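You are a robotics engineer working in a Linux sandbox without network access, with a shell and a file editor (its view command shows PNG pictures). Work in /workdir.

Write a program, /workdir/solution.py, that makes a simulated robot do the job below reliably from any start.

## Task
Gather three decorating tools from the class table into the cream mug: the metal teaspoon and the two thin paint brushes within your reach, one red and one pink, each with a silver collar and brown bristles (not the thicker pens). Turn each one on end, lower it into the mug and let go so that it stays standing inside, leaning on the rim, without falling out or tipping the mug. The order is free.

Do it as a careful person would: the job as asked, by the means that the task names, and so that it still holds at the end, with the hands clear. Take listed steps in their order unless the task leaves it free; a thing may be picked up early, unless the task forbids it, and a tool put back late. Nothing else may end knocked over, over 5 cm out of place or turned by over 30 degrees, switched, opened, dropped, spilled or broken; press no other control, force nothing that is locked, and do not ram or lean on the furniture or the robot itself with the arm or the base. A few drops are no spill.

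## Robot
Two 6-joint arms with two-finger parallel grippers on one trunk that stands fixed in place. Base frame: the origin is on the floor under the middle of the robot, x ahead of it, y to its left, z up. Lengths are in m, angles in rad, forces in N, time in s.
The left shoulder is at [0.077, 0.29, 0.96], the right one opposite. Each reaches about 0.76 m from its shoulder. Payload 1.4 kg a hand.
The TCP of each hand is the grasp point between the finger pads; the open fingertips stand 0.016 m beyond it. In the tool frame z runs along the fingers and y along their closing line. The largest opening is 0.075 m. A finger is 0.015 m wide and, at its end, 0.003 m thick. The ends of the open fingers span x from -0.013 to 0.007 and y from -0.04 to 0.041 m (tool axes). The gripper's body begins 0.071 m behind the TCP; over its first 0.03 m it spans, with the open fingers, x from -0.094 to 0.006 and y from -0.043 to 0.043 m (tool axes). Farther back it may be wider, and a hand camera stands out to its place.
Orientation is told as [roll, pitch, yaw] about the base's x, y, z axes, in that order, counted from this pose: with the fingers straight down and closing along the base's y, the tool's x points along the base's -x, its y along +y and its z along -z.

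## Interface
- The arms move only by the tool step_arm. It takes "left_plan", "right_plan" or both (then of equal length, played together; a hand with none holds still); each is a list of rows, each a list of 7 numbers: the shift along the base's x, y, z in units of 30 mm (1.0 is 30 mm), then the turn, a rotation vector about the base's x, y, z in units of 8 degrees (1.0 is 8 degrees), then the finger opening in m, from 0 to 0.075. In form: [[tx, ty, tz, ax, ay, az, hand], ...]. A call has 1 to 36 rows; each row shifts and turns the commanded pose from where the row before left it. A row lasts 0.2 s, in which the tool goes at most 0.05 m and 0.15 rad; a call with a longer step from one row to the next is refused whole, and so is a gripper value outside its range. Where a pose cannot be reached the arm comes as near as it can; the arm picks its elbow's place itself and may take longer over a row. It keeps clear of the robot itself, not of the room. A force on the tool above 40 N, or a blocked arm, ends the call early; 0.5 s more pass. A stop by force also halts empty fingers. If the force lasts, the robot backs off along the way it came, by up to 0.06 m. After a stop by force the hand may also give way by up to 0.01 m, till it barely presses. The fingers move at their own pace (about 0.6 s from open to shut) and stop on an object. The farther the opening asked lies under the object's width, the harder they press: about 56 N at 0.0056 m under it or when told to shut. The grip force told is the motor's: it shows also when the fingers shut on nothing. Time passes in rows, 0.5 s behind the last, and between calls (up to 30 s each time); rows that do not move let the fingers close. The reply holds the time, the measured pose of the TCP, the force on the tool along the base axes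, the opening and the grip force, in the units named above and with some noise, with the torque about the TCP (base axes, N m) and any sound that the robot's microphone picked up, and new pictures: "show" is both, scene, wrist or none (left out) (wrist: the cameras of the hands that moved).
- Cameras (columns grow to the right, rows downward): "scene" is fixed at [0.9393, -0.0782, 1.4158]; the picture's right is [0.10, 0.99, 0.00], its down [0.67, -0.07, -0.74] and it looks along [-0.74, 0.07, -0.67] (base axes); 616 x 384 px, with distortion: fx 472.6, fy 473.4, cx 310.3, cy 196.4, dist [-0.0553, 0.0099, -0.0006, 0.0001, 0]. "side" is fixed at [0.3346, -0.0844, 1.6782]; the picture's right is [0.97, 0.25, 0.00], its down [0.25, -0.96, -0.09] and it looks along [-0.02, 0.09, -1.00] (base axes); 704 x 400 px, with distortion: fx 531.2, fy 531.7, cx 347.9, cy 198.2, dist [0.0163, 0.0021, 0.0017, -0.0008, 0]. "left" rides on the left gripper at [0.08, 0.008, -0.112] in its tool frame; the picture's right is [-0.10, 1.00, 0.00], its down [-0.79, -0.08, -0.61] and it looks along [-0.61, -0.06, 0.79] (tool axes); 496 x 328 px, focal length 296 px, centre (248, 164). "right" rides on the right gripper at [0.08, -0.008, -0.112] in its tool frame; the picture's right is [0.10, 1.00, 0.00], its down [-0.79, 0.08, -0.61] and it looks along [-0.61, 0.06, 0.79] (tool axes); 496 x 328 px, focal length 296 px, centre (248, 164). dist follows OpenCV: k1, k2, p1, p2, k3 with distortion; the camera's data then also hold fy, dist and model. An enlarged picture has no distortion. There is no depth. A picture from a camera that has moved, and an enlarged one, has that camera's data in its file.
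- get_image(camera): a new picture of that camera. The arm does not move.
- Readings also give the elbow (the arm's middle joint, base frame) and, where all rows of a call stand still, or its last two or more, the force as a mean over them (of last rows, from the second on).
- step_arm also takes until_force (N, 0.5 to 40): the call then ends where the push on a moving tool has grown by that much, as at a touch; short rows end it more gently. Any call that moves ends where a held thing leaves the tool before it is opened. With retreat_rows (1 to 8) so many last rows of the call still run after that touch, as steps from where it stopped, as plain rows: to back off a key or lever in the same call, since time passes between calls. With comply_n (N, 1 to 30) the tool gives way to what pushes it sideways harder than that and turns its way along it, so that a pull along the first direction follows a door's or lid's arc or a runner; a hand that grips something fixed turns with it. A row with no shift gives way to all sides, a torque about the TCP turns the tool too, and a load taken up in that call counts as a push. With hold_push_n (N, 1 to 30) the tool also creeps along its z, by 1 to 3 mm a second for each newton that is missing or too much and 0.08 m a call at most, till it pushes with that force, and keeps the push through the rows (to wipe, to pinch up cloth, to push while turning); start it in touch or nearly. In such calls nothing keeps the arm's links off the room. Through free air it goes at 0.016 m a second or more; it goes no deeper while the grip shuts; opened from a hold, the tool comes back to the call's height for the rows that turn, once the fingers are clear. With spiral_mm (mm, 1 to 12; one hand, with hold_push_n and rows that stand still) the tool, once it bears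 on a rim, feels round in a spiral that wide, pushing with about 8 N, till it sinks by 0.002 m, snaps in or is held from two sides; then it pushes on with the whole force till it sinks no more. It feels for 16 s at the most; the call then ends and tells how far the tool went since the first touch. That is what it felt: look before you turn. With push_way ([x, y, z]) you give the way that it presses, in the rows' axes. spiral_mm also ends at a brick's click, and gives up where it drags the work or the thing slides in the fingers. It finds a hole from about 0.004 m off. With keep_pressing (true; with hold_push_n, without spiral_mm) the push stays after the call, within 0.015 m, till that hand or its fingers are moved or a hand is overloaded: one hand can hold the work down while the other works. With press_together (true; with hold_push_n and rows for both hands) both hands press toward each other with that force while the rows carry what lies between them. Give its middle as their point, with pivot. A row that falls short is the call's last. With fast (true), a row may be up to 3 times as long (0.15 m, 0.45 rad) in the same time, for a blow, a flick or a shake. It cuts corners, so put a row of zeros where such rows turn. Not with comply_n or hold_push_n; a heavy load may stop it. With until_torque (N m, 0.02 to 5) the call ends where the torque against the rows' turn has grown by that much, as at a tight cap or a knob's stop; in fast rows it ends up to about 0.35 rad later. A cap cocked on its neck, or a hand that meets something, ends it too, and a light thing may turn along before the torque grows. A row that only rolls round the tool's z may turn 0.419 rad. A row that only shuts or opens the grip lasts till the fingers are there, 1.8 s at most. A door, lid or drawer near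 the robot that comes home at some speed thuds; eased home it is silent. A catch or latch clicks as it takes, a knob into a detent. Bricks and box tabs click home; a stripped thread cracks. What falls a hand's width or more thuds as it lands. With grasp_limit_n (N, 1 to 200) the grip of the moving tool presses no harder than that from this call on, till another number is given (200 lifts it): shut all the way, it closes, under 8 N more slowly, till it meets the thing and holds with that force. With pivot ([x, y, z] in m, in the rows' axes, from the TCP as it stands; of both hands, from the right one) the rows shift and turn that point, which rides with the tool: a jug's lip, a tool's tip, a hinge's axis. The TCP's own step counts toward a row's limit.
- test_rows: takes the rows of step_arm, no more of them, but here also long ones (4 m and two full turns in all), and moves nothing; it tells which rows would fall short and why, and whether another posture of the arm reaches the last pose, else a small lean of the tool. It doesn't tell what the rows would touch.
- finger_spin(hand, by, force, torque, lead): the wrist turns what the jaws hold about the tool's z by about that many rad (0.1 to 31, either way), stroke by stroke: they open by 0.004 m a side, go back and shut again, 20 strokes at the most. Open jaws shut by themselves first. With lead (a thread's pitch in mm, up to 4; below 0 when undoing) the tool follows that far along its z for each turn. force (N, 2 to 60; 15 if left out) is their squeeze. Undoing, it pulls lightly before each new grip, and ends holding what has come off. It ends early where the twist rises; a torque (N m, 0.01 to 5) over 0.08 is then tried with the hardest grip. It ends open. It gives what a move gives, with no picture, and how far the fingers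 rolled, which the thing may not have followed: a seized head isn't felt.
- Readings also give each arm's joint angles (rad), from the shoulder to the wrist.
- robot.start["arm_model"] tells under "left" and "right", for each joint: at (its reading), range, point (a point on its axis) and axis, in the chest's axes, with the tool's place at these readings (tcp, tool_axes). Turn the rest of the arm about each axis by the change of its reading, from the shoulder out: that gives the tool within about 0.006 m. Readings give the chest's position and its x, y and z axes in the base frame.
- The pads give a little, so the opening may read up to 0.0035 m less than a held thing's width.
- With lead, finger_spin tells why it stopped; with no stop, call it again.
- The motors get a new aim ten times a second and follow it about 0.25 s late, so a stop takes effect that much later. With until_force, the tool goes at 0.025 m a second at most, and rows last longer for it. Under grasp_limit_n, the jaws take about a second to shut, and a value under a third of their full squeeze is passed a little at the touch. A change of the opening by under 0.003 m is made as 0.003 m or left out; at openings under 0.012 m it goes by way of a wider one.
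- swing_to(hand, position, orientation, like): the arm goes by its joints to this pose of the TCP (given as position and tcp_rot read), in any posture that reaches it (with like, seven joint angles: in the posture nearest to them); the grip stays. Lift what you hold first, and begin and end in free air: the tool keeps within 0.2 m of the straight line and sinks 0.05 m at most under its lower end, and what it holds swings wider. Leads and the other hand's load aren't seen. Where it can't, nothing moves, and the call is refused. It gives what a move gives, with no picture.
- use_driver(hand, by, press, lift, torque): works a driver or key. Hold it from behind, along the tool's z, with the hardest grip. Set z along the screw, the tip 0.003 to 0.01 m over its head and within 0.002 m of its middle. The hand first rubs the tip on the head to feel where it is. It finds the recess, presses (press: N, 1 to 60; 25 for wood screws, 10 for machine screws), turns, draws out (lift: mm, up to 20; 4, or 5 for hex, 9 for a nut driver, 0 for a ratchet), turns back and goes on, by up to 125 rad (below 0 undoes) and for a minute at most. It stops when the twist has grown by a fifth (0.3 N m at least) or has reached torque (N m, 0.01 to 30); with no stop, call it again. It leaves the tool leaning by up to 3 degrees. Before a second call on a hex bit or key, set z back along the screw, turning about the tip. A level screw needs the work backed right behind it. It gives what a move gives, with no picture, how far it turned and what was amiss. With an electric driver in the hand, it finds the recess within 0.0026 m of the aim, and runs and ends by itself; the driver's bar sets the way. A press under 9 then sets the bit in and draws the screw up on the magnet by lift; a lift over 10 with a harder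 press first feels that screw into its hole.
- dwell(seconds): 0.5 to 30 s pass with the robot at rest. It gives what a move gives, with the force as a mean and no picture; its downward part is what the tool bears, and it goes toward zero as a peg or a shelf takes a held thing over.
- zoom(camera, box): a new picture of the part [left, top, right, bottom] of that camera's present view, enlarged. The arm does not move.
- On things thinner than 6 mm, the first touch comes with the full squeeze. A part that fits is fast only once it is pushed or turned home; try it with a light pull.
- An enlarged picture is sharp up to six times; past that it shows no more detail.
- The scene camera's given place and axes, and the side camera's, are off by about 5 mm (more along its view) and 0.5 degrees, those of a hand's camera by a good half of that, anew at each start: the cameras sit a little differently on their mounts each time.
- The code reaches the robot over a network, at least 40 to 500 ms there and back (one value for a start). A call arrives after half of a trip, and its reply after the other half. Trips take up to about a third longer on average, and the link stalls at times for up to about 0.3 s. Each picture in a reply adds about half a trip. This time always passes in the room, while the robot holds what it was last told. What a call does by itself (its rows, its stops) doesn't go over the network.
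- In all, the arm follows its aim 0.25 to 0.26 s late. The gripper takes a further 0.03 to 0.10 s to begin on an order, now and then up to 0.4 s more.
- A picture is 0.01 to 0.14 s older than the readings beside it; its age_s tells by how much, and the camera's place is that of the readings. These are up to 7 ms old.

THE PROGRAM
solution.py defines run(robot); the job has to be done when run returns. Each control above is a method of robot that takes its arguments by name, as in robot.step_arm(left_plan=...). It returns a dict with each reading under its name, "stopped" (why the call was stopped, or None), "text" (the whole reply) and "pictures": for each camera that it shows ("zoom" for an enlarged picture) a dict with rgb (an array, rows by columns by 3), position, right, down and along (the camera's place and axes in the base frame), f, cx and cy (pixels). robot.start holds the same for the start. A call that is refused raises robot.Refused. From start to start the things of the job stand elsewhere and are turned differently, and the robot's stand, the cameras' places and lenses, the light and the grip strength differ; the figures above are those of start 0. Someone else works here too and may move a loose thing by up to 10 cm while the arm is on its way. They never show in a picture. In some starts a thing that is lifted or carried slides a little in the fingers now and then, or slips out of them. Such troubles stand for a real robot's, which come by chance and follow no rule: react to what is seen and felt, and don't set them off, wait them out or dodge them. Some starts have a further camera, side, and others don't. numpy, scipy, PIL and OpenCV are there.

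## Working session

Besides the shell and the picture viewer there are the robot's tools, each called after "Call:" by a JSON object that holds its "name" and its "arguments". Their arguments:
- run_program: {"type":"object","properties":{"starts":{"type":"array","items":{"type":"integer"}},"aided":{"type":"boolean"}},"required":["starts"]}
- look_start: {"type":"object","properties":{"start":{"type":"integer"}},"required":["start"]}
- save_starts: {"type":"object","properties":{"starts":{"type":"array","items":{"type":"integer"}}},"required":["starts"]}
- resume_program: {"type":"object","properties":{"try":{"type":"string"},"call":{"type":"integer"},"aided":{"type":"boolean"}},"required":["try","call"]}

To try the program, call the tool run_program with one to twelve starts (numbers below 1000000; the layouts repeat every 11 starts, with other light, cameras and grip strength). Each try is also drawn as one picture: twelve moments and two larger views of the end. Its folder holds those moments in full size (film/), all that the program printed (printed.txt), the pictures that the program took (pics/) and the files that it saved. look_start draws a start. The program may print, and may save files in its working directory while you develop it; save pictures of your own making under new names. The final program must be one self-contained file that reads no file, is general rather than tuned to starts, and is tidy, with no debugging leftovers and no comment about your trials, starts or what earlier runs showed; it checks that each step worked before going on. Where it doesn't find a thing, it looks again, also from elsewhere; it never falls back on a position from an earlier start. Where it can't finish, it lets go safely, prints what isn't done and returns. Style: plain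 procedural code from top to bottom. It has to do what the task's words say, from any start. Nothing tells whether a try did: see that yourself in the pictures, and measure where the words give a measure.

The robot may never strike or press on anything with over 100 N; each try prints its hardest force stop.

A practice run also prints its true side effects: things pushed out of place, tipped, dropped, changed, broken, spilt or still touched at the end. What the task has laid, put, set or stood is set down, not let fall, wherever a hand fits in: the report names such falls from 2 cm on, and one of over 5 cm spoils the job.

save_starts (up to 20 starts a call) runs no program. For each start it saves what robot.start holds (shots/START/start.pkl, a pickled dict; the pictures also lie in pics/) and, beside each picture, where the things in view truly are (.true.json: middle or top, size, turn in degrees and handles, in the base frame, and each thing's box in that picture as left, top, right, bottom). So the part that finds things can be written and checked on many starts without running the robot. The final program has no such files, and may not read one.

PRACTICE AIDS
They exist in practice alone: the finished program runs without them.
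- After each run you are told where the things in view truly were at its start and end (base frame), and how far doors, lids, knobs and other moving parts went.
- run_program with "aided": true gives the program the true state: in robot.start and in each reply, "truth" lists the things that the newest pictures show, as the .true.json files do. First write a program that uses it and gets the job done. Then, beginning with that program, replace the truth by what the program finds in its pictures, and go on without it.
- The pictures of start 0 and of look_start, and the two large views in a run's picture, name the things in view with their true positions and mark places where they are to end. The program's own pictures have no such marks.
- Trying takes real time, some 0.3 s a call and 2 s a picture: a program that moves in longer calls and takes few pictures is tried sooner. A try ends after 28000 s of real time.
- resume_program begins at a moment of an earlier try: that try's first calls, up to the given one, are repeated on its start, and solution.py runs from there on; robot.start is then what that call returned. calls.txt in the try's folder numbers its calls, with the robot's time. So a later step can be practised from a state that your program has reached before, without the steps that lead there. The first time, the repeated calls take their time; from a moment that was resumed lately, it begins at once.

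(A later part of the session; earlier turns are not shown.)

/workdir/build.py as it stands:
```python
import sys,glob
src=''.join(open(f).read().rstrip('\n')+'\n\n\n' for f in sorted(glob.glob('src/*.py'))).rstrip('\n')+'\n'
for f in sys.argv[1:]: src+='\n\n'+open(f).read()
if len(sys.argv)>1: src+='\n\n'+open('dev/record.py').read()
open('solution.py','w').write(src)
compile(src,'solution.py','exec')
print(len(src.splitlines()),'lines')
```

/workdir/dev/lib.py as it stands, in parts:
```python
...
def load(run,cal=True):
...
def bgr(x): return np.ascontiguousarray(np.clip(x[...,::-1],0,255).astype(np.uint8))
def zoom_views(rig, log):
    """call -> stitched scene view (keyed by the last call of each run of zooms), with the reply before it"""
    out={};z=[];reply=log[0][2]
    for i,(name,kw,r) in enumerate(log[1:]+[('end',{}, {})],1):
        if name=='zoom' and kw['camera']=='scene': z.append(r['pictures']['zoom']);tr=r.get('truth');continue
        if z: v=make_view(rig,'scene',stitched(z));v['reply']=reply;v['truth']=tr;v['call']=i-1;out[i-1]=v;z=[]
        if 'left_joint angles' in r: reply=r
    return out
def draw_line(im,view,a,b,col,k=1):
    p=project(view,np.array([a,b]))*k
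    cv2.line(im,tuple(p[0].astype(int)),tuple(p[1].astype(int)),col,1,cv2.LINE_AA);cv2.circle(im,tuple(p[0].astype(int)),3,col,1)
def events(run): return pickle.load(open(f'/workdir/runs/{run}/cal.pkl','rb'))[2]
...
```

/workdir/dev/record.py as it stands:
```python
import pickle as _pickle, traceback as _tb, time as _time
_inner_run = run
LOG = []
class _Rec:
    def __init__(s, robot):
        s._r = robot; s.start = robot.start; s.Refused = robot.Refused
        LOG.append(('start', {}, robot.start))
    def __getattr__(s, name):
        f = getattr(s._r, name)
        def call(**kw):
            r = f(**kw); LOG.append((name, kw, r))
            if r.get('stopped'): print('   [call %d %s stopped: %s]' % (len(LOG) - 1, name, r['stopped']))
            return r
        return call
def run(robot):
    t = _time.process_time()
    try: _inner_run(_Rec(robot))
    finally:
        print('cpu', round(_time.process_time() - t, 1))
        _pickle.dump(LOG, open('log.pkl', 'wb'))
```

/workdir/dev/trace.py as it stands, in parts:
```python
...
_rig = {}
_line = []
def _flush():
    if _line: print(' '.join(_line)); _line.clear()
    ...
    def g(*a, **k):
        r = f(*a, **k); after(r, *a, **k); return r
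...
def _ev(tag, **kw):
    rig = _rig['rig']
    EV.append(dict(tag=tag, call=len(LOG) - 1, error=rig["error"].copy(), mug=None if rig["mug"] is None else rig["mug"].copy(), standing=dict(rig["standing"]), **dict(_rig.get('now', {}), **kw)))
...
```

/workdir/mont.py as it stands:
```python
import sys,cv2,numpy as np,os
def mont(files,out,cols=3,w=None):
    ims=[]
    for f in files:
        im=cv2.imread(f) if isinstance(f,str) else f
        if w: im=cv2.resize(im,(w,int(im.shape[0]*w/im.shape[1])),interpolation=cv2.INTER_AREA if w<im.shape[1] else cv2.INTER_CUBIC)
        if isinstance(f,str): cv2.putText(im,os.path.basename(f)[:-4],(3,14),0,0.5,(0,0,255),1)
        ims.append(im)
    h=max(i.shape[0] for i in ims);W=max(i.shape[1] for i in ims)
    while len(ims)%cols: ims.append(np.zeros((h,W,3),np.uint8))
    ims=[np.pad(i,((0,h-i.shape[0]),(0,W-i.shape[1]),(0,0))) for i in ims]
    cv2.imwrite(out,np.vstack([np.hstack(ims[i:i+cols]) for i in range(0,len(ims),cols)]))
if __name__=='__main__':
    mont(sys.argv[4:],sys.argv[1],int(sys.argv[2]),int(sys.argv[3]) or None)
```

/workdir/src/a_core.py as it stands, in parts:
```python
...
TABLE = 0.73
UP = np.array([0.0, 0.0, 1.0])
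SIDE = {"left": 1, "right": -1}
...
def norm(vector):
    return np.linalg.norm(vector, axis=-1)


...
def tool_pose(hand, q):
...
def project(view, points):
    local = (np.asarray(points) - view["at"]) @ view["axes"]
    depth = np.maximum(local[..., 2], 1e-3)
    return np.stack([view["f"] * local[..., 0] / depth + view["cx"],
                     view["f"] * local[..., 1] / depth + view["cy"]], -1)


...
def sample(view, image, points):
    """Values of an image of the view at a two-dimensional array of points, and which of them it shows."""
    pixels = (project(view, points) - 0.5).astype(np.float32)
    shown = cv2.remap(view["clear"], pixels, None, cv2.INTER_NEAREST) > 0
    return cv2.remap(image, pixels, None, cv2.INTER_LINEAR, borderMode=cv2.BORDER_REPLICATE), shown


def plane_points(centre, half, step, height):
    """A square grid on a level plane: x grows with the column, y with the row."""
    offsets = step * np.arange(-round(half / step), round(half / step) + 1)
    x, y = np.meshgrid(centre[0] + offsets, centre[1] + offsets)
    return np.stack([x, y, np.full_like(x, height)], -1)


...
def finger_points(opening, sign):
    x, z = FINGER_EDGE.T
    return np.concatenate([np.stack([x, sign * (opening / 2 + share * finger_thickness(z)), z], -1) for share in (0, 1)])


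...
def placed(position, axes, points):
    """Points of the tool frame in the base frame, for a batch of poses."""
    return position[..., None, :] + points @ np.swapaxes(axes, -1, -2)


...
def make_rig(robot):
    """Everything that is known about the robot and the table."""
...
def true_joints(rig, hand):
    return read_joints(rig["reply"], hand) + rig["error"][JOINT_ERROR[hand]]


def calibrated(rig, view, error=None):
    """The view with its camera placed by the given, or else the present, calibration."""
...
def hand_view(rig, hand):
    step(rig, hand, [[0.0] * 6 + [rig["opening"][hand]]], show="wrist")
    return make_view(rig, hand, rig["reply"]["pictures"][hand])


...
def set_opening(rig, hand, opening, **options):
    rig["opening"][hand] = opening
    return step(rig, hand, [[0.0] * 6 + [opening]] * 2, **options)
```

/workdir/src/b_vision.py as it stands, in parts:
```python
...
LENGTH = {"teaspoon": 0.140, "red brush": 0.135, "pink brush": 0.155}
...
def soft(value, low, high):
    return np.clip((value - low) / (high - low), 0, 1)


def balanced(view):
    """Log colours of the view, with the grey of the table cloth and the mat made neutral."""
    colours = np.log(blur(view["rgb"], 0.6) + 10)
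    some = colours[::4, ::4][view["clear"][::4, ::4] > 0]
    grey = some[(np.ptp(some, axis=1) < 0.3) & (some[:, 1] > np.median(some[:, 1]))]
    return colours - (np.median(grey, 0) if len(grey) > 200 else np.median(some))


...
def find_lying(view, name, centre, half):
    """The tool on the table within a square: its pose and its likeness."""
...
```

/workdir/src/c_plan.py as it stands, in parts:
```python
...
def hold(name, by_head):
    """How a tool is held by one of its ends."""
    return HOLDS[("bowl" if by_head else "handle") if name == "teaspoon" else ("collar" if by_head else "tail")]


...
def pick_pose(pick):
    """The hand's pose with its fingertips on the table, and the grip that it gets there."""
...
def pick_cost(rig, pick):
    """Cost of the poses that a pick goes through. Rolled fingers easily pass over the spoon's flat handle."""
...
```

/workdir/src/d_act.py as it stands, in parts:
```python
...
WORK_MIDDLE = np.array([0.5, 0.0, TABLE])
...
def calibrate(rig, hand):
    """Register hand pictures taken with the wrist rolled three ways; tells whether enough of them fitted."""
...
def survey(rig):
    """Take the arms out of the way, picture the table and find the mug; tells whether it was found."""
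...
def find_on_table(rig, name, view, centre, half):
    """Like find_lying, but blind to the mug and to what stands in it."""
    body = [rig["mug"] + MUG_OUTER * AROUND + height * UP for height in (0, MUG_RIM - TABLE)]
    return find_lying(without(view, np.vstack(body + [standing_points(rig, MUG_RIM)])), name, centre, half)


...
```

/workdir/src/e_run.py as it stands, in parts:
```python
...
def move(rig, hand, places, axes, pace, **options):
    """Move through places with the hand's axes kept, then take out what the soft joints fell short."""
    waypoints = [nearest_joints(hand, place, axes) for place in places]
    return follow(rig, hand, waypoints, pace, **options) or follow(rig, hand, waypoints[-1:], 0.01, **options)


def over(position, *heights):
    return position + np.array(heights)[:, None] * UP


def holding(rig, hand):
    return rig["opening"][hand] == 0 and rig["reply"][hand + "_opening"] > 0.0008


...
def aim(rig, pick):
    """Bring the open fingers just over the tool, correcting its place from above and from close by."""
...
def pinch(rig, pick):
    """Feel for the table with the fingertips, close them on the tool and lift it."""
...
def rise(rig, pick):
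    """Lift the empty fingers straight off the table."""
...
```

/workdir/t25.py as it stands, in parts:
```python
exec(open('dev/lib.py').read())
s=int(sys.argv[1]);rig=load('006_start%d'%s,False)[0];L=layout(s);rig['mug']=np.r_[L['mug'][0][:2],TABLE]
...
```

```bash
cd /workdir && cat > t16.py <<'E'
import sys;exec(open('dev/lib.py').read())
# usage: t16.py name tags runs...
name=sys.argv[1];tags=sys.argv[2].split(',');out=[]
for run in sys.argv[3:]:
    rig,views,log=load(run);Z=zoom_views(rig,log);V={v['call']:v for v in views if not v['zoom']};done=set()
    for e in events(run):
        if e['tag'] in tags and (name=='all' or name in e.get('name','')) and e['call'] not in done:
            done.add(e['call']);rig['error']=e['error']
            v=Z.get(e['call']) or V[e['call']];v=calibrated(rig,v);im=bgr(v['rgb'])
            if e['tag'] in('hover','near') and 'found' in e: (t,w),_=e['found'];n=np.cross(UP,w)*0.012;draw_line(im,v,t+n,t+n+LENGTH[e['name']]*w,(0,255,0))
            if e['tag']=='entry' and 'found' in e:
                rig['reply']=v['reply'];p,R=tool_pose(e['hand'],true_joints(rig,e['hand']))
                for g,col in((e['grip'],(255,0,0)),(e['found'][0],(0,255,0))): f=p+R@g['foot'];draw_line(im,v,f,f+LENGTH[e['name']]*R@g['rise'],col)
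            if e['tag'] in('entry','mid','scene','above','watch','stand'):
                c=project(v,e['mug']+(0.16 if e['tag']=='entry' else 0.1)*UP);h=v['f']*(0.13 if e['tag']=='entry' else 0.09)/norm(e['mug']+0.1*UP-v['at'])
                im=cv2.warpAffine(im,np.array([[165/h,0,165-c[0]*165/h],[0,165/h,165-c[1]*165/h]]),(330,330),flags=cv2.INTER_CUBIC)
            else: im=im[:,83:413]
            im=np.ascontiguousarray(im);cv2.putText(im,'%s %s %d'%(run[4:],e['tag'],e['call']),(3,14),0,0.5,(0,0,255),1);out.append(im)
mont(out,'v/m.png',int(os.environ.get('C',len(tags))))
E
cat > calls.py <<'E'
import sys;exec(open('dev/lib.py').read())
run=sys.argv[1];rig,views,log=load(run)
for i in range(int(sys.argv[2]),int(sys.argv[3])+1):
    n,kw,r=log[i]
    if n!='step_arm': continue
    hand='left' if 'left_plan' in kw else 'right';rows=np.array(kw[hand+'_plan']);rig['reply']=r;q=true_joints(rig,hand);p,R=tool_pose(hand,q);o=r[hand+'_opening']
    tips=[placed(p,R,finger_points(o,s))[:,2].min()-TABLE for s in(1,-1)]
    print(i,hand[0],len(rows),(rows[:,:3].sum(0)*30).round(1),[k for k in kw if 'plan' not in k],'tcp',p,'tips',np.round(np.array(tips)*1000,1),'F',np.round(r[hand+'_ft_force']),'o%.1f'%(o*1000),'q',np.degrees(q).round(),'STOP' if r['stopped'] else '')
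E
C=4 python3 t16.py tea hover,near 010_start20; python3 - <<'E'
exec(open('/workdir/dev/lib.py').read())
print([(e['tag'],e['call']) for e in events('010_start20') if e.get('name')=='teaspoon' and e['tag'] in('hover','near')])
E
python3 calls.py 010_start20 58 102
```

```text
[('hover', 36), ('near', 39), ('hover', 41), ('hover', 53), ('near', 56), ('hover', 77), ('near', 80), ('hover', 197), ('near', 200)]
58 r 5 [0. 0. 0.] ['hold_push_n', 'push_way'] tcp [ 0.623 -0.197  0.751] tips [2.5 7.1] F [ 2. -2.  3.] o24.4 q [ 4. 75. 40. 53. 52. 86.] 
59 r 3 [0. 0. 4.] [] tcp [ 0.623 -0.197  0.751] tips [2.2 6.7] F [-7. -1.  4.] o24.4 q [ 4. 75. 40. 53. 52. 86.] 
60 r 2 [0. 0. 0.] [] tcp [ 0.624 -0.198  0.751] tips [3.2 5.9] F [-6. -1.  2.] o13.3 q [ 4. 75. 40. 53. 52. 86.] 
61 r 5 [0. 0. 0.] ['hold_push_n', 'push_way'] tcp [ 0.625 -0.197  0.749] tips [1.2 4.1] F [-9. -1.  6.] o13.3 q [ 4. 75. 40. 52. 52. 86.] 
62 r 3 [0. 0. 4.] [] tcp [ 0.626 -0.197  0.749] tips [1.7 4.6] F [-9. -1.  4.] o13.3 q [ 4. 75. 40. 52. 52. 86.] 
63 r 2 [0. 0. 0.] [] tcp [ 0.629 -0.196  0.751] tips [4.7 5.3] F [-0. -0.  3.] o0.0 q [ 4. 75. 40. 51. 52. 85.] 
64 r 2 [0. 0. 0.] [] tcp [ 0.632 -0.196  0.75 ] tips [1.4 6.9] F [-2. -1.  3.] o24.1 q [ 4. 75. 40. 50. 52. 86.] 
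65 r 3 [-1.3 -0.1 70.2] [] tcp [ 0.619 -0.197  0.796] tips [47.9 51.9] F [ 2. -1. -2.] o24.1 q [ 4. 71. 37. 60. 52. 86.] 
66 r 24 [-443.6 -402.1  313.7] [] tcp [ 0.188 -0.605  1.117] tips [369.7 370.5] F [ 2. -4.  4.] o74.7 q [-67.  -3.  79.  69.  90.   0.] 
76 r 22 [ 438.9  365.8 -290.4] [] tcp [ 0.614 -0.237  0.829] tips [69.8 95.7] F [-8.  1.  0.] o74.7 q [ 2. 53. 66. 41. 59. 89.] 
77 r 1 [0. 0. 0.] ['show'] tcp [ 0.614 -0.236  0.829] tips [69.8 95.7] F [-6.  0.  1.] o74.7 q [ 2. 53. 66. 41. 59. 89.] 
78 r 5 [ 32.7  58.4 -68.7] [] tcp [ 0.652 -0.177  0.769] tips [17.8 27.4] F [-8. -1.  3.] o23.7 q [ 8. 69. 50. 37. 60. 84.] 
79 r 1 [-5.  -0.5 -7.9] [] tcp [ 0.648 -0.176  0.76 ] tips [ 9.2 18.4] F [3. 0. 2.] o23.7 q [ 8. 69. 52. 36. 61. 83.] 
80 r 1 [0. 0. 0.] ['show'] tcp [ 0.648 -0.176  0.76 ] tips [ 9.2 18.4] F [ 0. -1.  1.] o23.7 q [ 8. 69. 52. 36. 61. 83.] 
81 r 3 [  0.2  -0.7 -13.3] [] tcp [ 0.646 -0.177  0.752] tips [ 1.2 10.4] F [-6. -2.  4.] o24.1 q [ 8. 70. 52. 35. 61. 83.] 
82 r 5 [0. 0. 0.] ['hold_push_n', 'push_way'] tcp [ 0.647 -0.176  0.752] tips [ 0.9 10.1] F [-9. -2.  6.] o24.1 q [ 8. 70. 52. 35. 61. 83.] 
83 r 3 [0. 0. 4.] [] tcp [ 0.647 -0.176  0.753] tips [ 1.8 11. ] F [-8. -1.  4.] o24.1 q [ 8. 70. 52. 35. 61. 83.] 
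84 r 2 [0. 0. 0.] [] tcp [ 0.648 -0.176  0.751] tips [1.8 7.2] F [-9. -2.  3.] o12.9 q [ 8. 70. 51. 36. 61. 83.] 
85 r 5 [0. 0. 0.] ['hold_push_n', 'push_way'] tcp [ 0.648 -0.176  0.75 ] tips [1.  6.4] F [-8. -2.  7.] o12.9 q [ 8. 70. 51. 36. 61. 83.] 
86 r 3 [0. 0. 4.] [] tcp [ 0.648 -0.176  0.75 ] tips [1.  6.4] F [-8. -1.  5.] o12.9 q [ 8. 70. 51. 36. 61. 83.] 
87 r 2 [0. 0. 0.] [] tcp [ 0.656 -0.175  0.755] tips [8.5 9.9] F [ 1. -0.  4.] o0.7 q [ 8. 70. 51. 33. 61. 83.] 
88 r 2 [0. 0. 0.] [] tcp [ 0.655 -0.175  0.753] tips [ 2.  11.8] F [ 4. -0.  4.] o23.7 q [ 8. 70. 51. 34. 61. 83.] 
89 r 3 [-0.1 -0.  70.4] [] tcp [ 0.642 -0.177  0.793] tips [41.9 50.3] F [-8. -0. -1.] o23.7 q [ 8. 66. 48. 44. 61. 83.] 
90 r 24 [-465.9 -427.4  313.5] [] tcp [ 0.188 -0.608  1.114] tips [367.2 368.2] F [-0. -0.  0.] o74.4 q [-67.  -3.  80.  68.  91.   0.] 
100 r 21 [ 306.7  617.2 -295. ] [] tcp [0.482 0.012 0.828] tips [76.1 85.7] F [-6. -6.  0.] o74.4 q [ 40.  48.  74.  32. 106. -15.] 
101 r 1 [0. 0. 0.] ['show'] tcp [0.481 0.014 0.828] tips [76.1 85.7] F [-4. -3.  1.] o74.4 q [ 41.  48.  74.  32. 106. -15.] 
102 r 4 [ 55.3   3.2 -63.2] [] tcp [0.539 0.018 0.766] tips [17.2 20.6] F [3. 4. 0.] o24.4 q [ 37.  65.  56.  30. 106. -14.] 
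```

View /workdir/v/m.png

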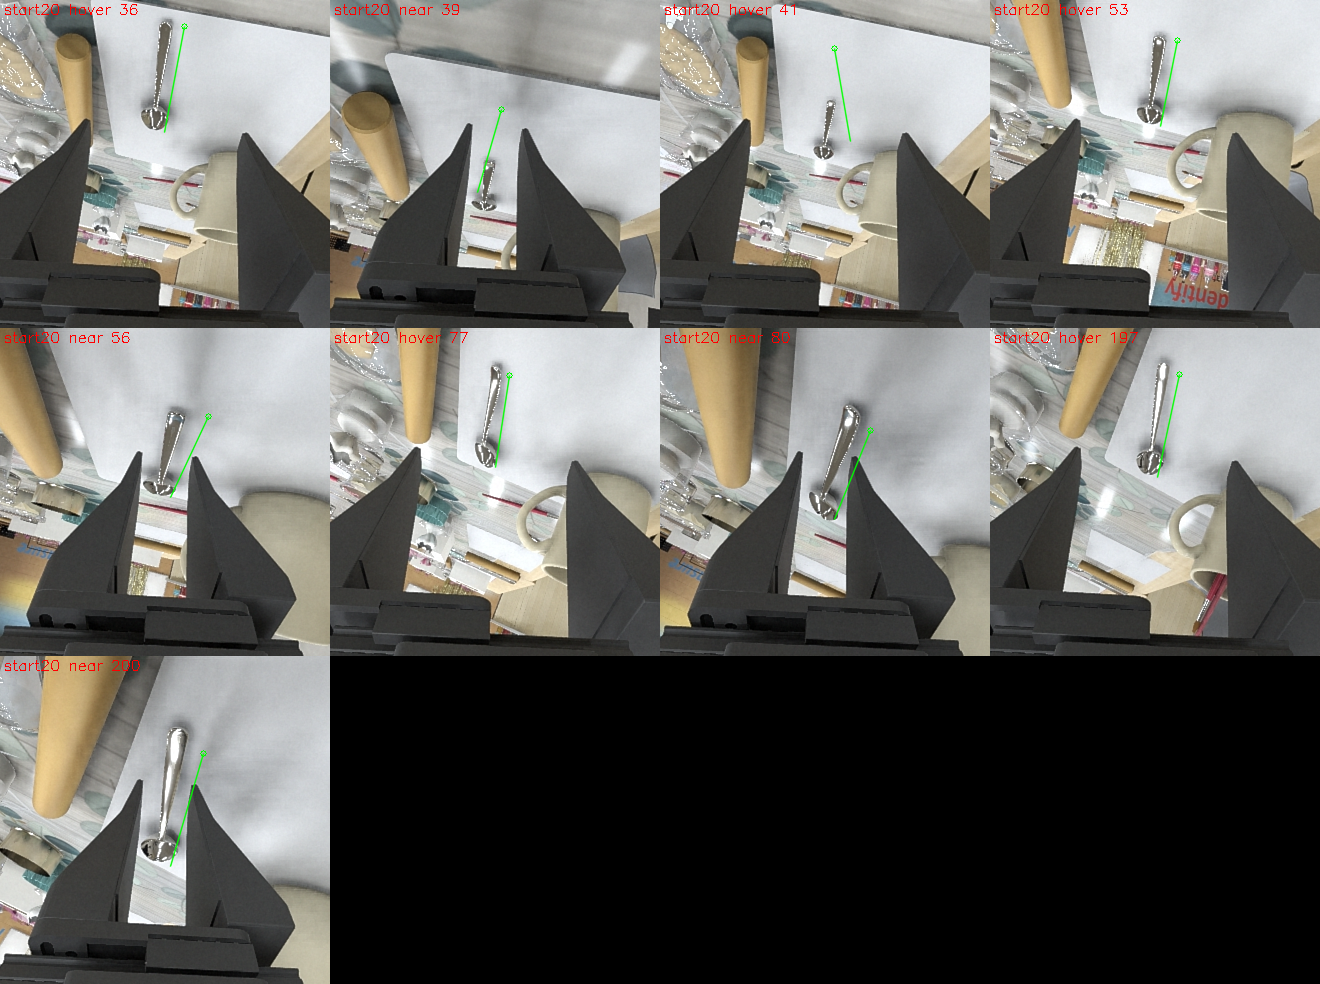

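```bash
cd /workdir
cat > dev/exp3.py <<'E'
def trial(rig, name, pose, hand, by_head, inset, tilt, roll):
    how = hold(name, by_head); keep = dict(how); how.update(inset=inset, width=(0.0003, 0.04))
    best = None
    for sign in (1, -1):
        for t in (tilt, -10):
            pick = dict(name=name, tail=pose[0], way=pose[1], hand=hand, by_head=by_head, tilt=np.radians(t), roll=np.radians(sign * roll))
            c = pick_cost(rig, pick) + 3 * (t < 0)
            if best is None or c < best[0]: best = c, pick
    pick = best[1]
    if not np.isfinite(best[0]): how.update(keep); print('infeasible', name, inset, roll); return pose
    trouble = aim(rig, pick)
    if trouble:
        v = hand_view(rig, hand); p, s = find_lying(v, name, pose[0] + 0.07 * pose[1], 0.12)
        if p is not None: pick["tail"], pick["way"] = p
        trouble = aim(rig, pick)
    trouble = trouble or pinch(rig, pick)
    o = rig["reply"][hand + "_opening"]
    position, axes, _ = pick_pose(pick)
    hand_view(rig, hand); _ev('lifted')
    if holding(rig, hand):
        move(rig, hand, over(position, 0.04, 0.006), axes, 0.015); set_opening(rig, hand, how["open"])
    rise(rig, pick)
    _line.append('| %s s%.0f t%.0f r%.0f -> %.1f %s' % (name[:3] + '-' + 'th'[by_head], inset * 1000, np.degrees(pick['tilt']), np.degrees(pick['roll']), o * 1000, (trouble or '')[:22])); _flush()
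    how.update(keep)
    return pick["tail"], pick["way"]
def _run(robot):
    rig = make_rig(robot); survey(rig)
    for hand in SIDE: calibrate(rig, hand)
    survey(rig)
    for name, hand, trials in TRIALS:
        pose = find_on_table(rig, name, rig["survey"], WORK_MIDDLE, 0.55)[0]; _rig['now'] = dict(name=name, hand=hand)
        for t in trials: pose = trial(rig, name, pose, hand, *t)
TRIALS = [("teaspoon", "right", [(False, 0.045, 31, 10), (False, 0.045, 31, 14), (False, 0.07, 10, 15), (False, 0.07, 10, 22), (False, 0.07, 10, 30), (False, 0.082, 10, 22), (False, 0.082, 10, 30)]),
          ("pink brush", "left", [(True, 0.022, 17, 14), (True, 0.022, 17, 20), (True, 0.042, 10, 20), (True, 0.042, 10, 27), (True, 0.042, 10, 34), (False, 0.018, 17, 14)])]
E
python3 build.py dev/trace.py dev/exp3.py
```

```text
1344 lines
```

Call:
{"name": "run_program", "arguments": {"starts": [7,9], "aided": true}}

```text
start 7: the program ran to its end; ended at 309 s after 217 calls; force stops 0; side effects: none; picture: runs/011_start7/film.png
truly, at the start (base frame, m): paint brush middle [0.556, 0.253, 0.733], turned 173.0 degrees; desk mug top [0.525, -0.045, 0.739], turned -106.0 degrees; paint brush middle [0.531, 0.138, 0.733], turned 44.0 degrees; teaspoon middle [0.564, -0.322, 0.738], turned -79.0 degrees; mug middle [0.52, -0.062, 0.779], turned -106.0 degrees; work mat middle [0.583, -0.126, 0.731], turned 0.0 degrees; wooden rolling pin middle [0.585, 0.634, 0.743], turned 4.0 degrees; white paper sheet middle [0.579, 0.428, 0.73], its own corners [[0.487, 0.298, 0.73], [0.677, 0.303, 0.73], [0.671, 0.558, 0.73], [0.481, 0.553, 0.73]], 100% lying open; mobile phone middle [0.556, 0.712, 0.734], turned 4.0 degrees; wooden rolling pin middle [0.71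, -0.129, 0.743], turned 80.0 degrees; mobile phone middle [0.549, 0.852, 0.734], turned -1.0 degrees
truly, at the end (base frame, m): paint brush middle [0.628, 0.213, 0.733], turned 176.0 degrees; desk mug top [0.525, -0.045, 0.739], turned -106.0 degrees; paint brush middle [0.531, 0.138, 0.733], turned 44.0 degrees; teaspoon middle [0.56, -0.325, 0.738], turned -107.0 degrees; fluted pastry cutter middle [0.747, 0.244, 0.748], turned 0.0 degrees; dusting pouch middle [0.737, 0.313, 0.78], turned 80.0 degrees; cornflour pot middle [0.737, 0.313, 0.749], turned 0.0 degrees; large round pastry cutter middle [0.77, 0.157, 0.745], turned 0.0 degrees; white paper sheet middle [0.579, 0.428, 0.73], its own corners [[0.487, 0.298, 0.73], [0.677, 0.303, 0.73], [0.671, 0.558, 0.73], [0.481, 0.553, 0.73]], 100% lying open; mug middle [0.52, -0.062, 0.779], turned -106.0 degrees; plain cupcake middle [0.758, 0.445, 0.763], turned -113.0 degrees; glass ramekin middle [0.858, 0.121, 0.749], turned 0.0 degrees; buttercream tub lid middle [0.881, 0.27, 0.772], turned 100.0 degrees; buttercream tub middle [0.881, 0.27, 0.751], turned 100.0 degrees; dusting pouch middle [0.794, -0.028, 0.774], turned 40.0 degrees; cornflour pot middle [0.794, -0.028, 0.749], turned 0.0 degrees
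truly, parts that move: cupcake box lid turns from 0 (shut) to 125 (open) degrees: -0 at the start, -0 to -0 on the way, -0 at the end; plain cupcake box lid turns from 0 (shut) to 125 (open) degrees: 143.2 at the start, 143.2 to 143.2 on the way, 143.2 at the end
h0.45 n0.53 o6.1 | tea-t s45 t31 r10 -> 6.1 
h0.48 n0.47 o5.8 | tea-t s45 t31 r14 -> 5.8 
h0.53 n0.47 o4.1 | tea-t s70 t10 r15 -> 4.1 
h0.49 n0.29 o4.3 | tea-t s70 t10 r22 -> 4.3 
h0.27 n0.21 o2.0 | tea-t s70 t10 r30 -> 2.0 
h0.35 n0.27 o4.9 | tea-t s82 t10 r22 -> 4.9 
h0.39 n0.22 o4.1 | tea-t s82 t10 r30 -> 4.1 
h0.88 n0.16 h0.00 h0.88 n0.82 o4.3 | pin-h s22 t17 r14 -> 4.3 
h0.65 n0.86 o3.8 | pin-h s22 t17 r-20 -> 3.8 
infeasible pink brush 0.042 20
infeasible pink brush 0.042 27
infeasible pink brush 0.042 34
infeasible pink brush 0.018 14
cpu 25.5

start 9: the program ran to its end; ended at 277 s after 156 calls; force stops 0; side effects: none; picture: runs/011_start9/film.png
truly, at the start (base frame, m): paint brush middle [0.492, 0.172, 0.733], turned -28.0 degrees; desk mug top [0.521, -0.108, 0.739], turned 3.0 degrees; paint brush middle [0.585, 0.023, 0.733], turned -161.0 degrees; teaspoon middle [0.627, -0.235, 0.739], turned 88.0 degrees; mug middle [0.539, -0.107, 0.779], turned 3.0 degrees; work mat middle [0.583, -0.176, 0.731], turned 0.0 degrees; wooden rolling pin middle [0.585, 0.584, 0.743], turned 4.0 degrees; mobile phone middle [0.556, 0.662, 0.734], turned 4.0 degrees; white paper sheet middle [0.579, 0.378, 0.73], its own corners [[0.487, 0.248, 0.73], [0.677, 0.253, 0.73], [0.671, 0.508, 0.73], [0.481, 0.503, 0.73]], 100% lying open; wooden rolling pin middle [0.71, -0.179, 0.743], turned 80.0 degrees; mobile phone middle [0.549, 0.802, 0.734], turned -1.0 degrees
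truly, at the end (base frame, m): paint brush middle [0.493, 0.176, 0.733], turned -27.0 degrees; desk mug top [0.524, -0.109, 0.739], turned 3.0 degrees; paint brush middle [0.585, 0.023, 0.733], turned -161.0 degrees; teaspoon middle [0.619, -0.23, 0.739], turned 143.0 degrees; white paper sheet middle [0.579, 0.378, 0.73], its own corners [[0.487, 0.248, 0.73], [0.677, 0.253, 0.73], [0.671, 0.508, 0.73], [0.481, 0.503, 0.73]], 100% lying open; dusting pouch middle [0.737, 0.263, 0.78], turned 80.0 degrees; cornflour pot middle [0.737, 0.263, 0.749], turned 0.0 degrees; fluted pastry cutter middle [0.747, 0.194, 0.748], turned 0.0 degrees; mug middle [0.542, -0.108, 0.779], turned 3.0 degrees; large round pastry cutter middle [0.77, 0.107, 0.745], turned 0.0 degrees; plain cupcake middle [0.758, 0.395, 0.763], turned -113.0 degrees; work mat middle [0.588, -0.176, 0.731], turned 1.0 degrees; wooden rolling pin middle [0.585, 0.584, 0.743], turned 4.0 degrees; plain cupcake middle [0.76, 0.474, 0.763], turned 93.0 degrees; cupcake box lid middle [0.804, 0.429, 0.793], turned to -0.0 degrees (shut 0.0, open 125.0); cupcake box middle [0.799, 0.434, 0.765], turned -1.0 degrees
truly, parts that move: cupcake box lid turns from 0 (shut) to 125 (open) degrees: -0 at the start, -0 to -0 on the way, -0 at the end
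h0.61 n0.53 o1.5 | tea-t s45 t31 r-10 -> 1.5 
h0.05 h0.43 | tea-t s45 t31 r-14 -> 74.8 it lay just out of rea
h0.62 n0.50 o4.5 | tea-t s70 t10 r-15 -> 4.5 
h0.62 n0.53 o4.6 | tea-t s70 t10 r-22 -> 4.6 
h0.42 n0.35 o2.0 | tea-t s70 t10 r-30 -> 2.0 
h0.41 h0.55 | tea-t s82 t10 r-22 -> 75.0 it lay just out of rea
h0.50 n0.59 o2.0 | tea-t s82 t-10 r30 -> 2.0 
infeasible pink brush 0.022 14
infeasible pink brush 0.022 20
infeasible pink brush 0.042 20
infeasible pink brush 0.042 27
infeasible pink brush 0.042 34
h0.68 n0.74 o2.4 | pin-t s18 t17 r14 -> 2.4 
cpu 20.5
```

```bash
cd /workdir && C=6 python3 - <<'E'
exec(open('dev/lib.py').read())
out=[]
for run in('011_start7','011_start9'):
    rig,views,log=load(run);V={v['call']:v for v in views if not v['zoom']}
    for e in events(run):
        if e['tag'] in('hover','lifted') and e.get('name')=='teaspoon':
            im=np.ascontiguousarray(bgr(V[e['call']]['rgb'])[:240,150:350]);cv2.putText(im,'%s %s %d'%(run[-1],e['tag'],e['call']),(3,14),0,0.5,(0,0,255),1);out.append(im)
mont(out,'v/m.png',8)
E
```

```text
(no output)
```

View /workdir/v/m.png

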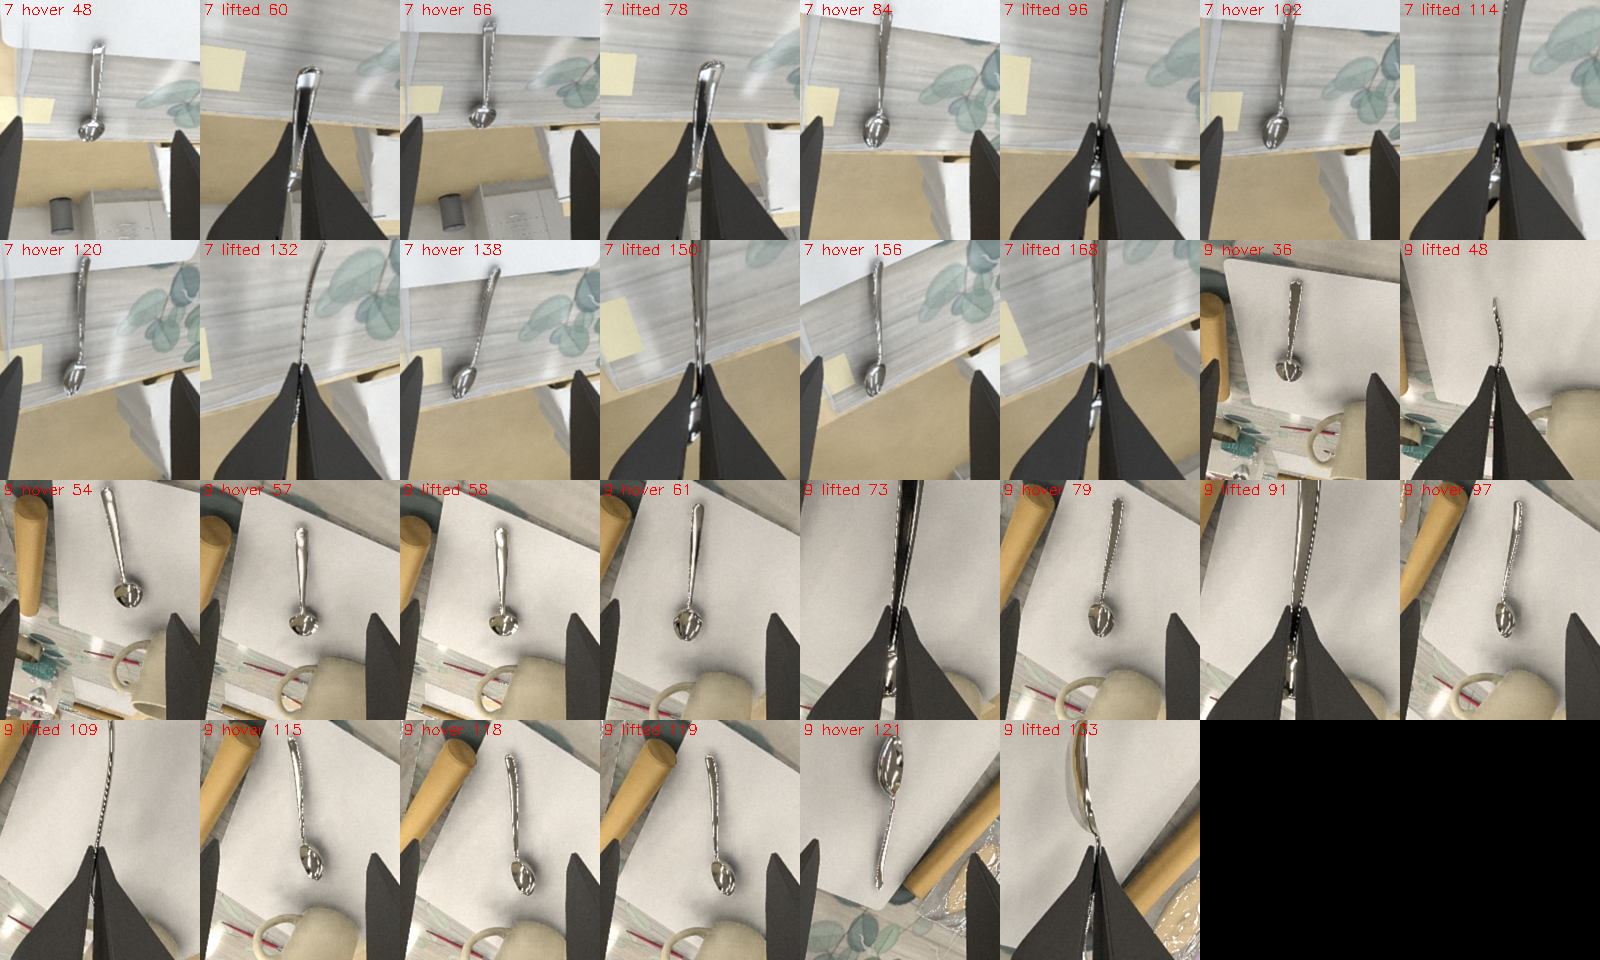

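```bash
cd /workdir
python3 calls.py 010_start20 155 187; python3 calls.py 010_start21 150 162
```

```text
155 l 3 [0. 0. 4.] [] tcp [0.44  0.202 0.745] tips [-2. -2.] F [-1.  0.  4.] o13.3 q [-14.  39. 110.  15.  94. -13.] 
156 l 2 [0. 0. 0.] [] tcp [0.44  0.201 0.745] tips [-1.8 -1.8] F [-1.  0.  2.] o3.0 q [-14.  39. 110.  15.  94. -13.] 
157 l 5 [-1.6  2.1 91.3] [] tcp [0.432 0.204 0.823] tips [76.1 76.2] F [ 3. -1. -4.] o3.0 q [-14.  28. 105.  31.  94. -13.] 
158 l 18 [  71.5 -261.4  187. ] [] tcp [ 0.5   -0.064  1.028] tips [236.7 228.4] F [  6. -11.   1.] o3.0 q [-57.  59.  38.  60.  28. -98.] 
159 l 1 [-4.9 -0.6 -7.3] [] tcp [ 0.495 -0.066  1.019] tips [225.7 218.4] F [ 3. -8.  2.] o3.0 q [-57.  59.  40.  60.  26. -98.] 
162 l 2 [-4.4  1.2 16.7] ['until_force'] tcp [ 0.494 -0.064  1.024] tips [230.9 223.4] F [-1.  2.  0.] o3.0 q [-57.  59.  39.  61.  27. -97.] STOP
163 l 1 [-2.7 -0.3 12. ] [] tcp [ 0.492 -0.066  1.032] tips [238.8 231.1] F [-2.  5. -2.] o3.0 q [-58.  59.  38.  62.  26. -97.] 
164 l 1 [-1.3  0.9  3.6] [] tcp [ 0.491 -0.065  1.032] tips [238.2 230.8] F [-2.  4. -2.] o3.0 q [-58.  59.  38.  63.  26. -97.] 
165 l 1 [1.6 1.4 4.2] [] tcp [ 0.491 -0.066  1.035] tips [241.  233.3] F [-2.  6. -2.] o3.0 q [-58.  59.  37.  63.  26. -97.] 
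166 l 1 [1.2 2.  1.5] [] tcp [ 0.492 -0.062  1.044] tips [251.2 243.2] F [ 2. -6.  1.] o3.0 q [-57.  56.  39.  62.  27. -98.] 
169 l 1 [  6.7   0.1 -11.9] ['until_force'] tcp [ 0.496 -0.062  1.042] tips [249.3 240.8] F [-2.  3.  0.] o3.0 q [-57.  57.  39.  60.  27. -98.] 
170 l 1 [ 2.1  0.2 -9.8] ['until_force'] tcp [ 0.498 -0.062  1.027] tips [234.8 227.4] F [-5.  8. -2.] o3.0 q [-57.  58.  40.  60.  27. -99.] 
171 l 4 [  0.4   0.3 -51.4] ['until_force'] tcp [ 0.499 -0.063  0.974] tips [181.6 173.9] F [ 0. -2.  2.] o3.0 q [-57.  58.  52.  48.  27. -99.] 
172 l 1 [-0.5  1.8  2.1] ['until_force'] tcp [ 0.499 -0.061  0.967] tips [174.9 167.4] F [ 2. -6. -0.] o3.0 q [-57.  58.  53.  46.  27. -99.] 
175 l 3 [ -1.   -6.  -31.3] ['until_force'] tcp [ 0.5   -0.067  0.953] tips [160.7 152.4] F [-1. -0.  2.] o3.0 q [-57.  59.  54.  43.  27. -99.] 
176 l 2 [ -2.4  -0.2 -16.9] ['until_force'] tcp [ 0.499 -0.066  0.934] tips [142.4 134.4] F [-0.  0.  2.] o3.0 q [-57.  61.  55.  41.  27. -98.] 
179 l 4 [ -2.   -8.9 -45.5] ['until_force'] tcp [ 0.496 -0.073  0.883] tips [91.  83.8] F [-1.  2.  1.] o3.0 q [-58.  68.  52.  40.  27. -96.] STOP
182 l 2 [0. 0. 0.] [] tcp [ 0.496 -0.073  0.883] tips [93.5 81.4] F [ 0.  2. -1.] o23.7 q [-58.  68.  52.  40.  27. -96.] 
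183 l 6 [-25.3 -10.1  92.3] [] tcp [ 0.471 -0.084  0.967] tips [176.9 165.4] F [ 3. -7. -2.] o23.7 q [-60.  65.  39.  63.  26. -90.] 
184 l 6 [ 11.5   5.3 -33.9] [] tcp [ 0.485 -0.076  0.934] tips [197.3 176.8] F [  8. -10.   2.] o74.7 q [ -52.   49.   55.   55.   69. -104.] 
185 l 1 [0. 0. 0.] ['show'] tcp [ 0.485 -0.076  0.933] tips [196.7 176.3] F [ 3. -6.  1.] o74.7 q [ -52.   49.   55.   55.   69. -104.] 
186 l 29 [-301.3  680.1  175.1] [] tcp [0.186 0.609 1.111] tips [365.5 363.8] F [3. 4. 3.] o74.7 q [67. -4. 82. 66. 88.  0.] 
150 l 15 [  11.5 -336.1  204. ] [] tcp [ 0.373 -0.174  1.025] tips [221.  223.7] F [-12.   6.  -3.] o4.5 q [-39.  60.  38.  63. 158. 105.] 
151 l 1 [-5.6  0.9 -1.7] [] tcp [ 0.369 -0.174  1.024] tips [218.2 220.9] F [12. -6.  1.] o4.5 q [-39.  60.  39.  63. 159. 104.] 
154 l 1 [-5.   5.1  3.7] ['until_force'] tcp [ 0.363 -0.17   1.021] tips [215.6 217.5] F [ 8. -3.  1.] o4.5 q [-39.  58.  44.  62. 159. 104.] 
155 l 1 [0.3 0.8 6.5] ['until_force'] tcp [ 0.363 -0.169  1.026] tips [220.  222.5] F [-6.  2. -1.] o4.5 q [-39.  57.  46.  59. 159. 104.] STOP
156 l 1 [0.9 0.1 1.5] [] tcp [ 0.364 -0.169  1.027] tips [220.6 223.2] F [-11.   5.  -1.] o4.5 q [-39.  58.  44.  61. 159. 103.] 
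157 l 1 [-0.3 -0.1  1. ] [] tcp [ 0.363 -0.17   1.028] tips [221.9 224.5] F [-4.  3. -0.] o4.5 q [-39.  58.  43.  62. 159. 103.] 
158 l 1 [ 1.6  2.4 -0.3] [] tcp [ 0.365 -0.168  1.027] tips [220.8 223.4] F [ 7. -2.  2.] o4.5 q [-39.  58.  44.  62. 159. 103.] 
159 l 1 [-0.6  0.8  0.7] [] tcp [ 0.365 -0.168  1.014] tips [207.8 209.7] F [12. -5.  1.] o4.5 q [-39.  58.  46.  59. 160. 104.] 
162 l 1 [ 2.7  3.1 11.4] ['until_force'] tcp [ 0.367 -0.165  1.023] tips [216.3 218.5] F [-7.  2. -3.] o4.5 q [-39.  58.  45.  61. 160. 103.] 
```

```bash
cd /workdir && cat > t26.py <<'E'
exec(open('dev/lib.py').read())
out=[]
for s in(0,2,5,7,9,10):
    rig=load('006_start%d'%s)[0];v=calibrated(rig,rig['survey'])
    pts=plane_points(WORK_MIDDLE,0.42,0.002,TABLE);c,seen=sample(v,balanced(v),pts);rgb,_=sample(v,v['rgb'],pts)
    busy=np.maximum(soft(c.min(2),-0.35,-0.6),soft(c[...,0]-c[...,2],0.15,0.3));busy[~seen]=1
    im=bgr(rgb);im[...,0]=(im[...,0]*(1-busy)+255*busy).astype(np.uint8);im[...,1:]=(im[...,1:]*(1-0.7*busy[...,None])).astype(np.uint8)
    out.append(im[::-1].copy())
mont(out,'v/m.png',3)
E
python3 t26.py
```

```text
(no output)
```

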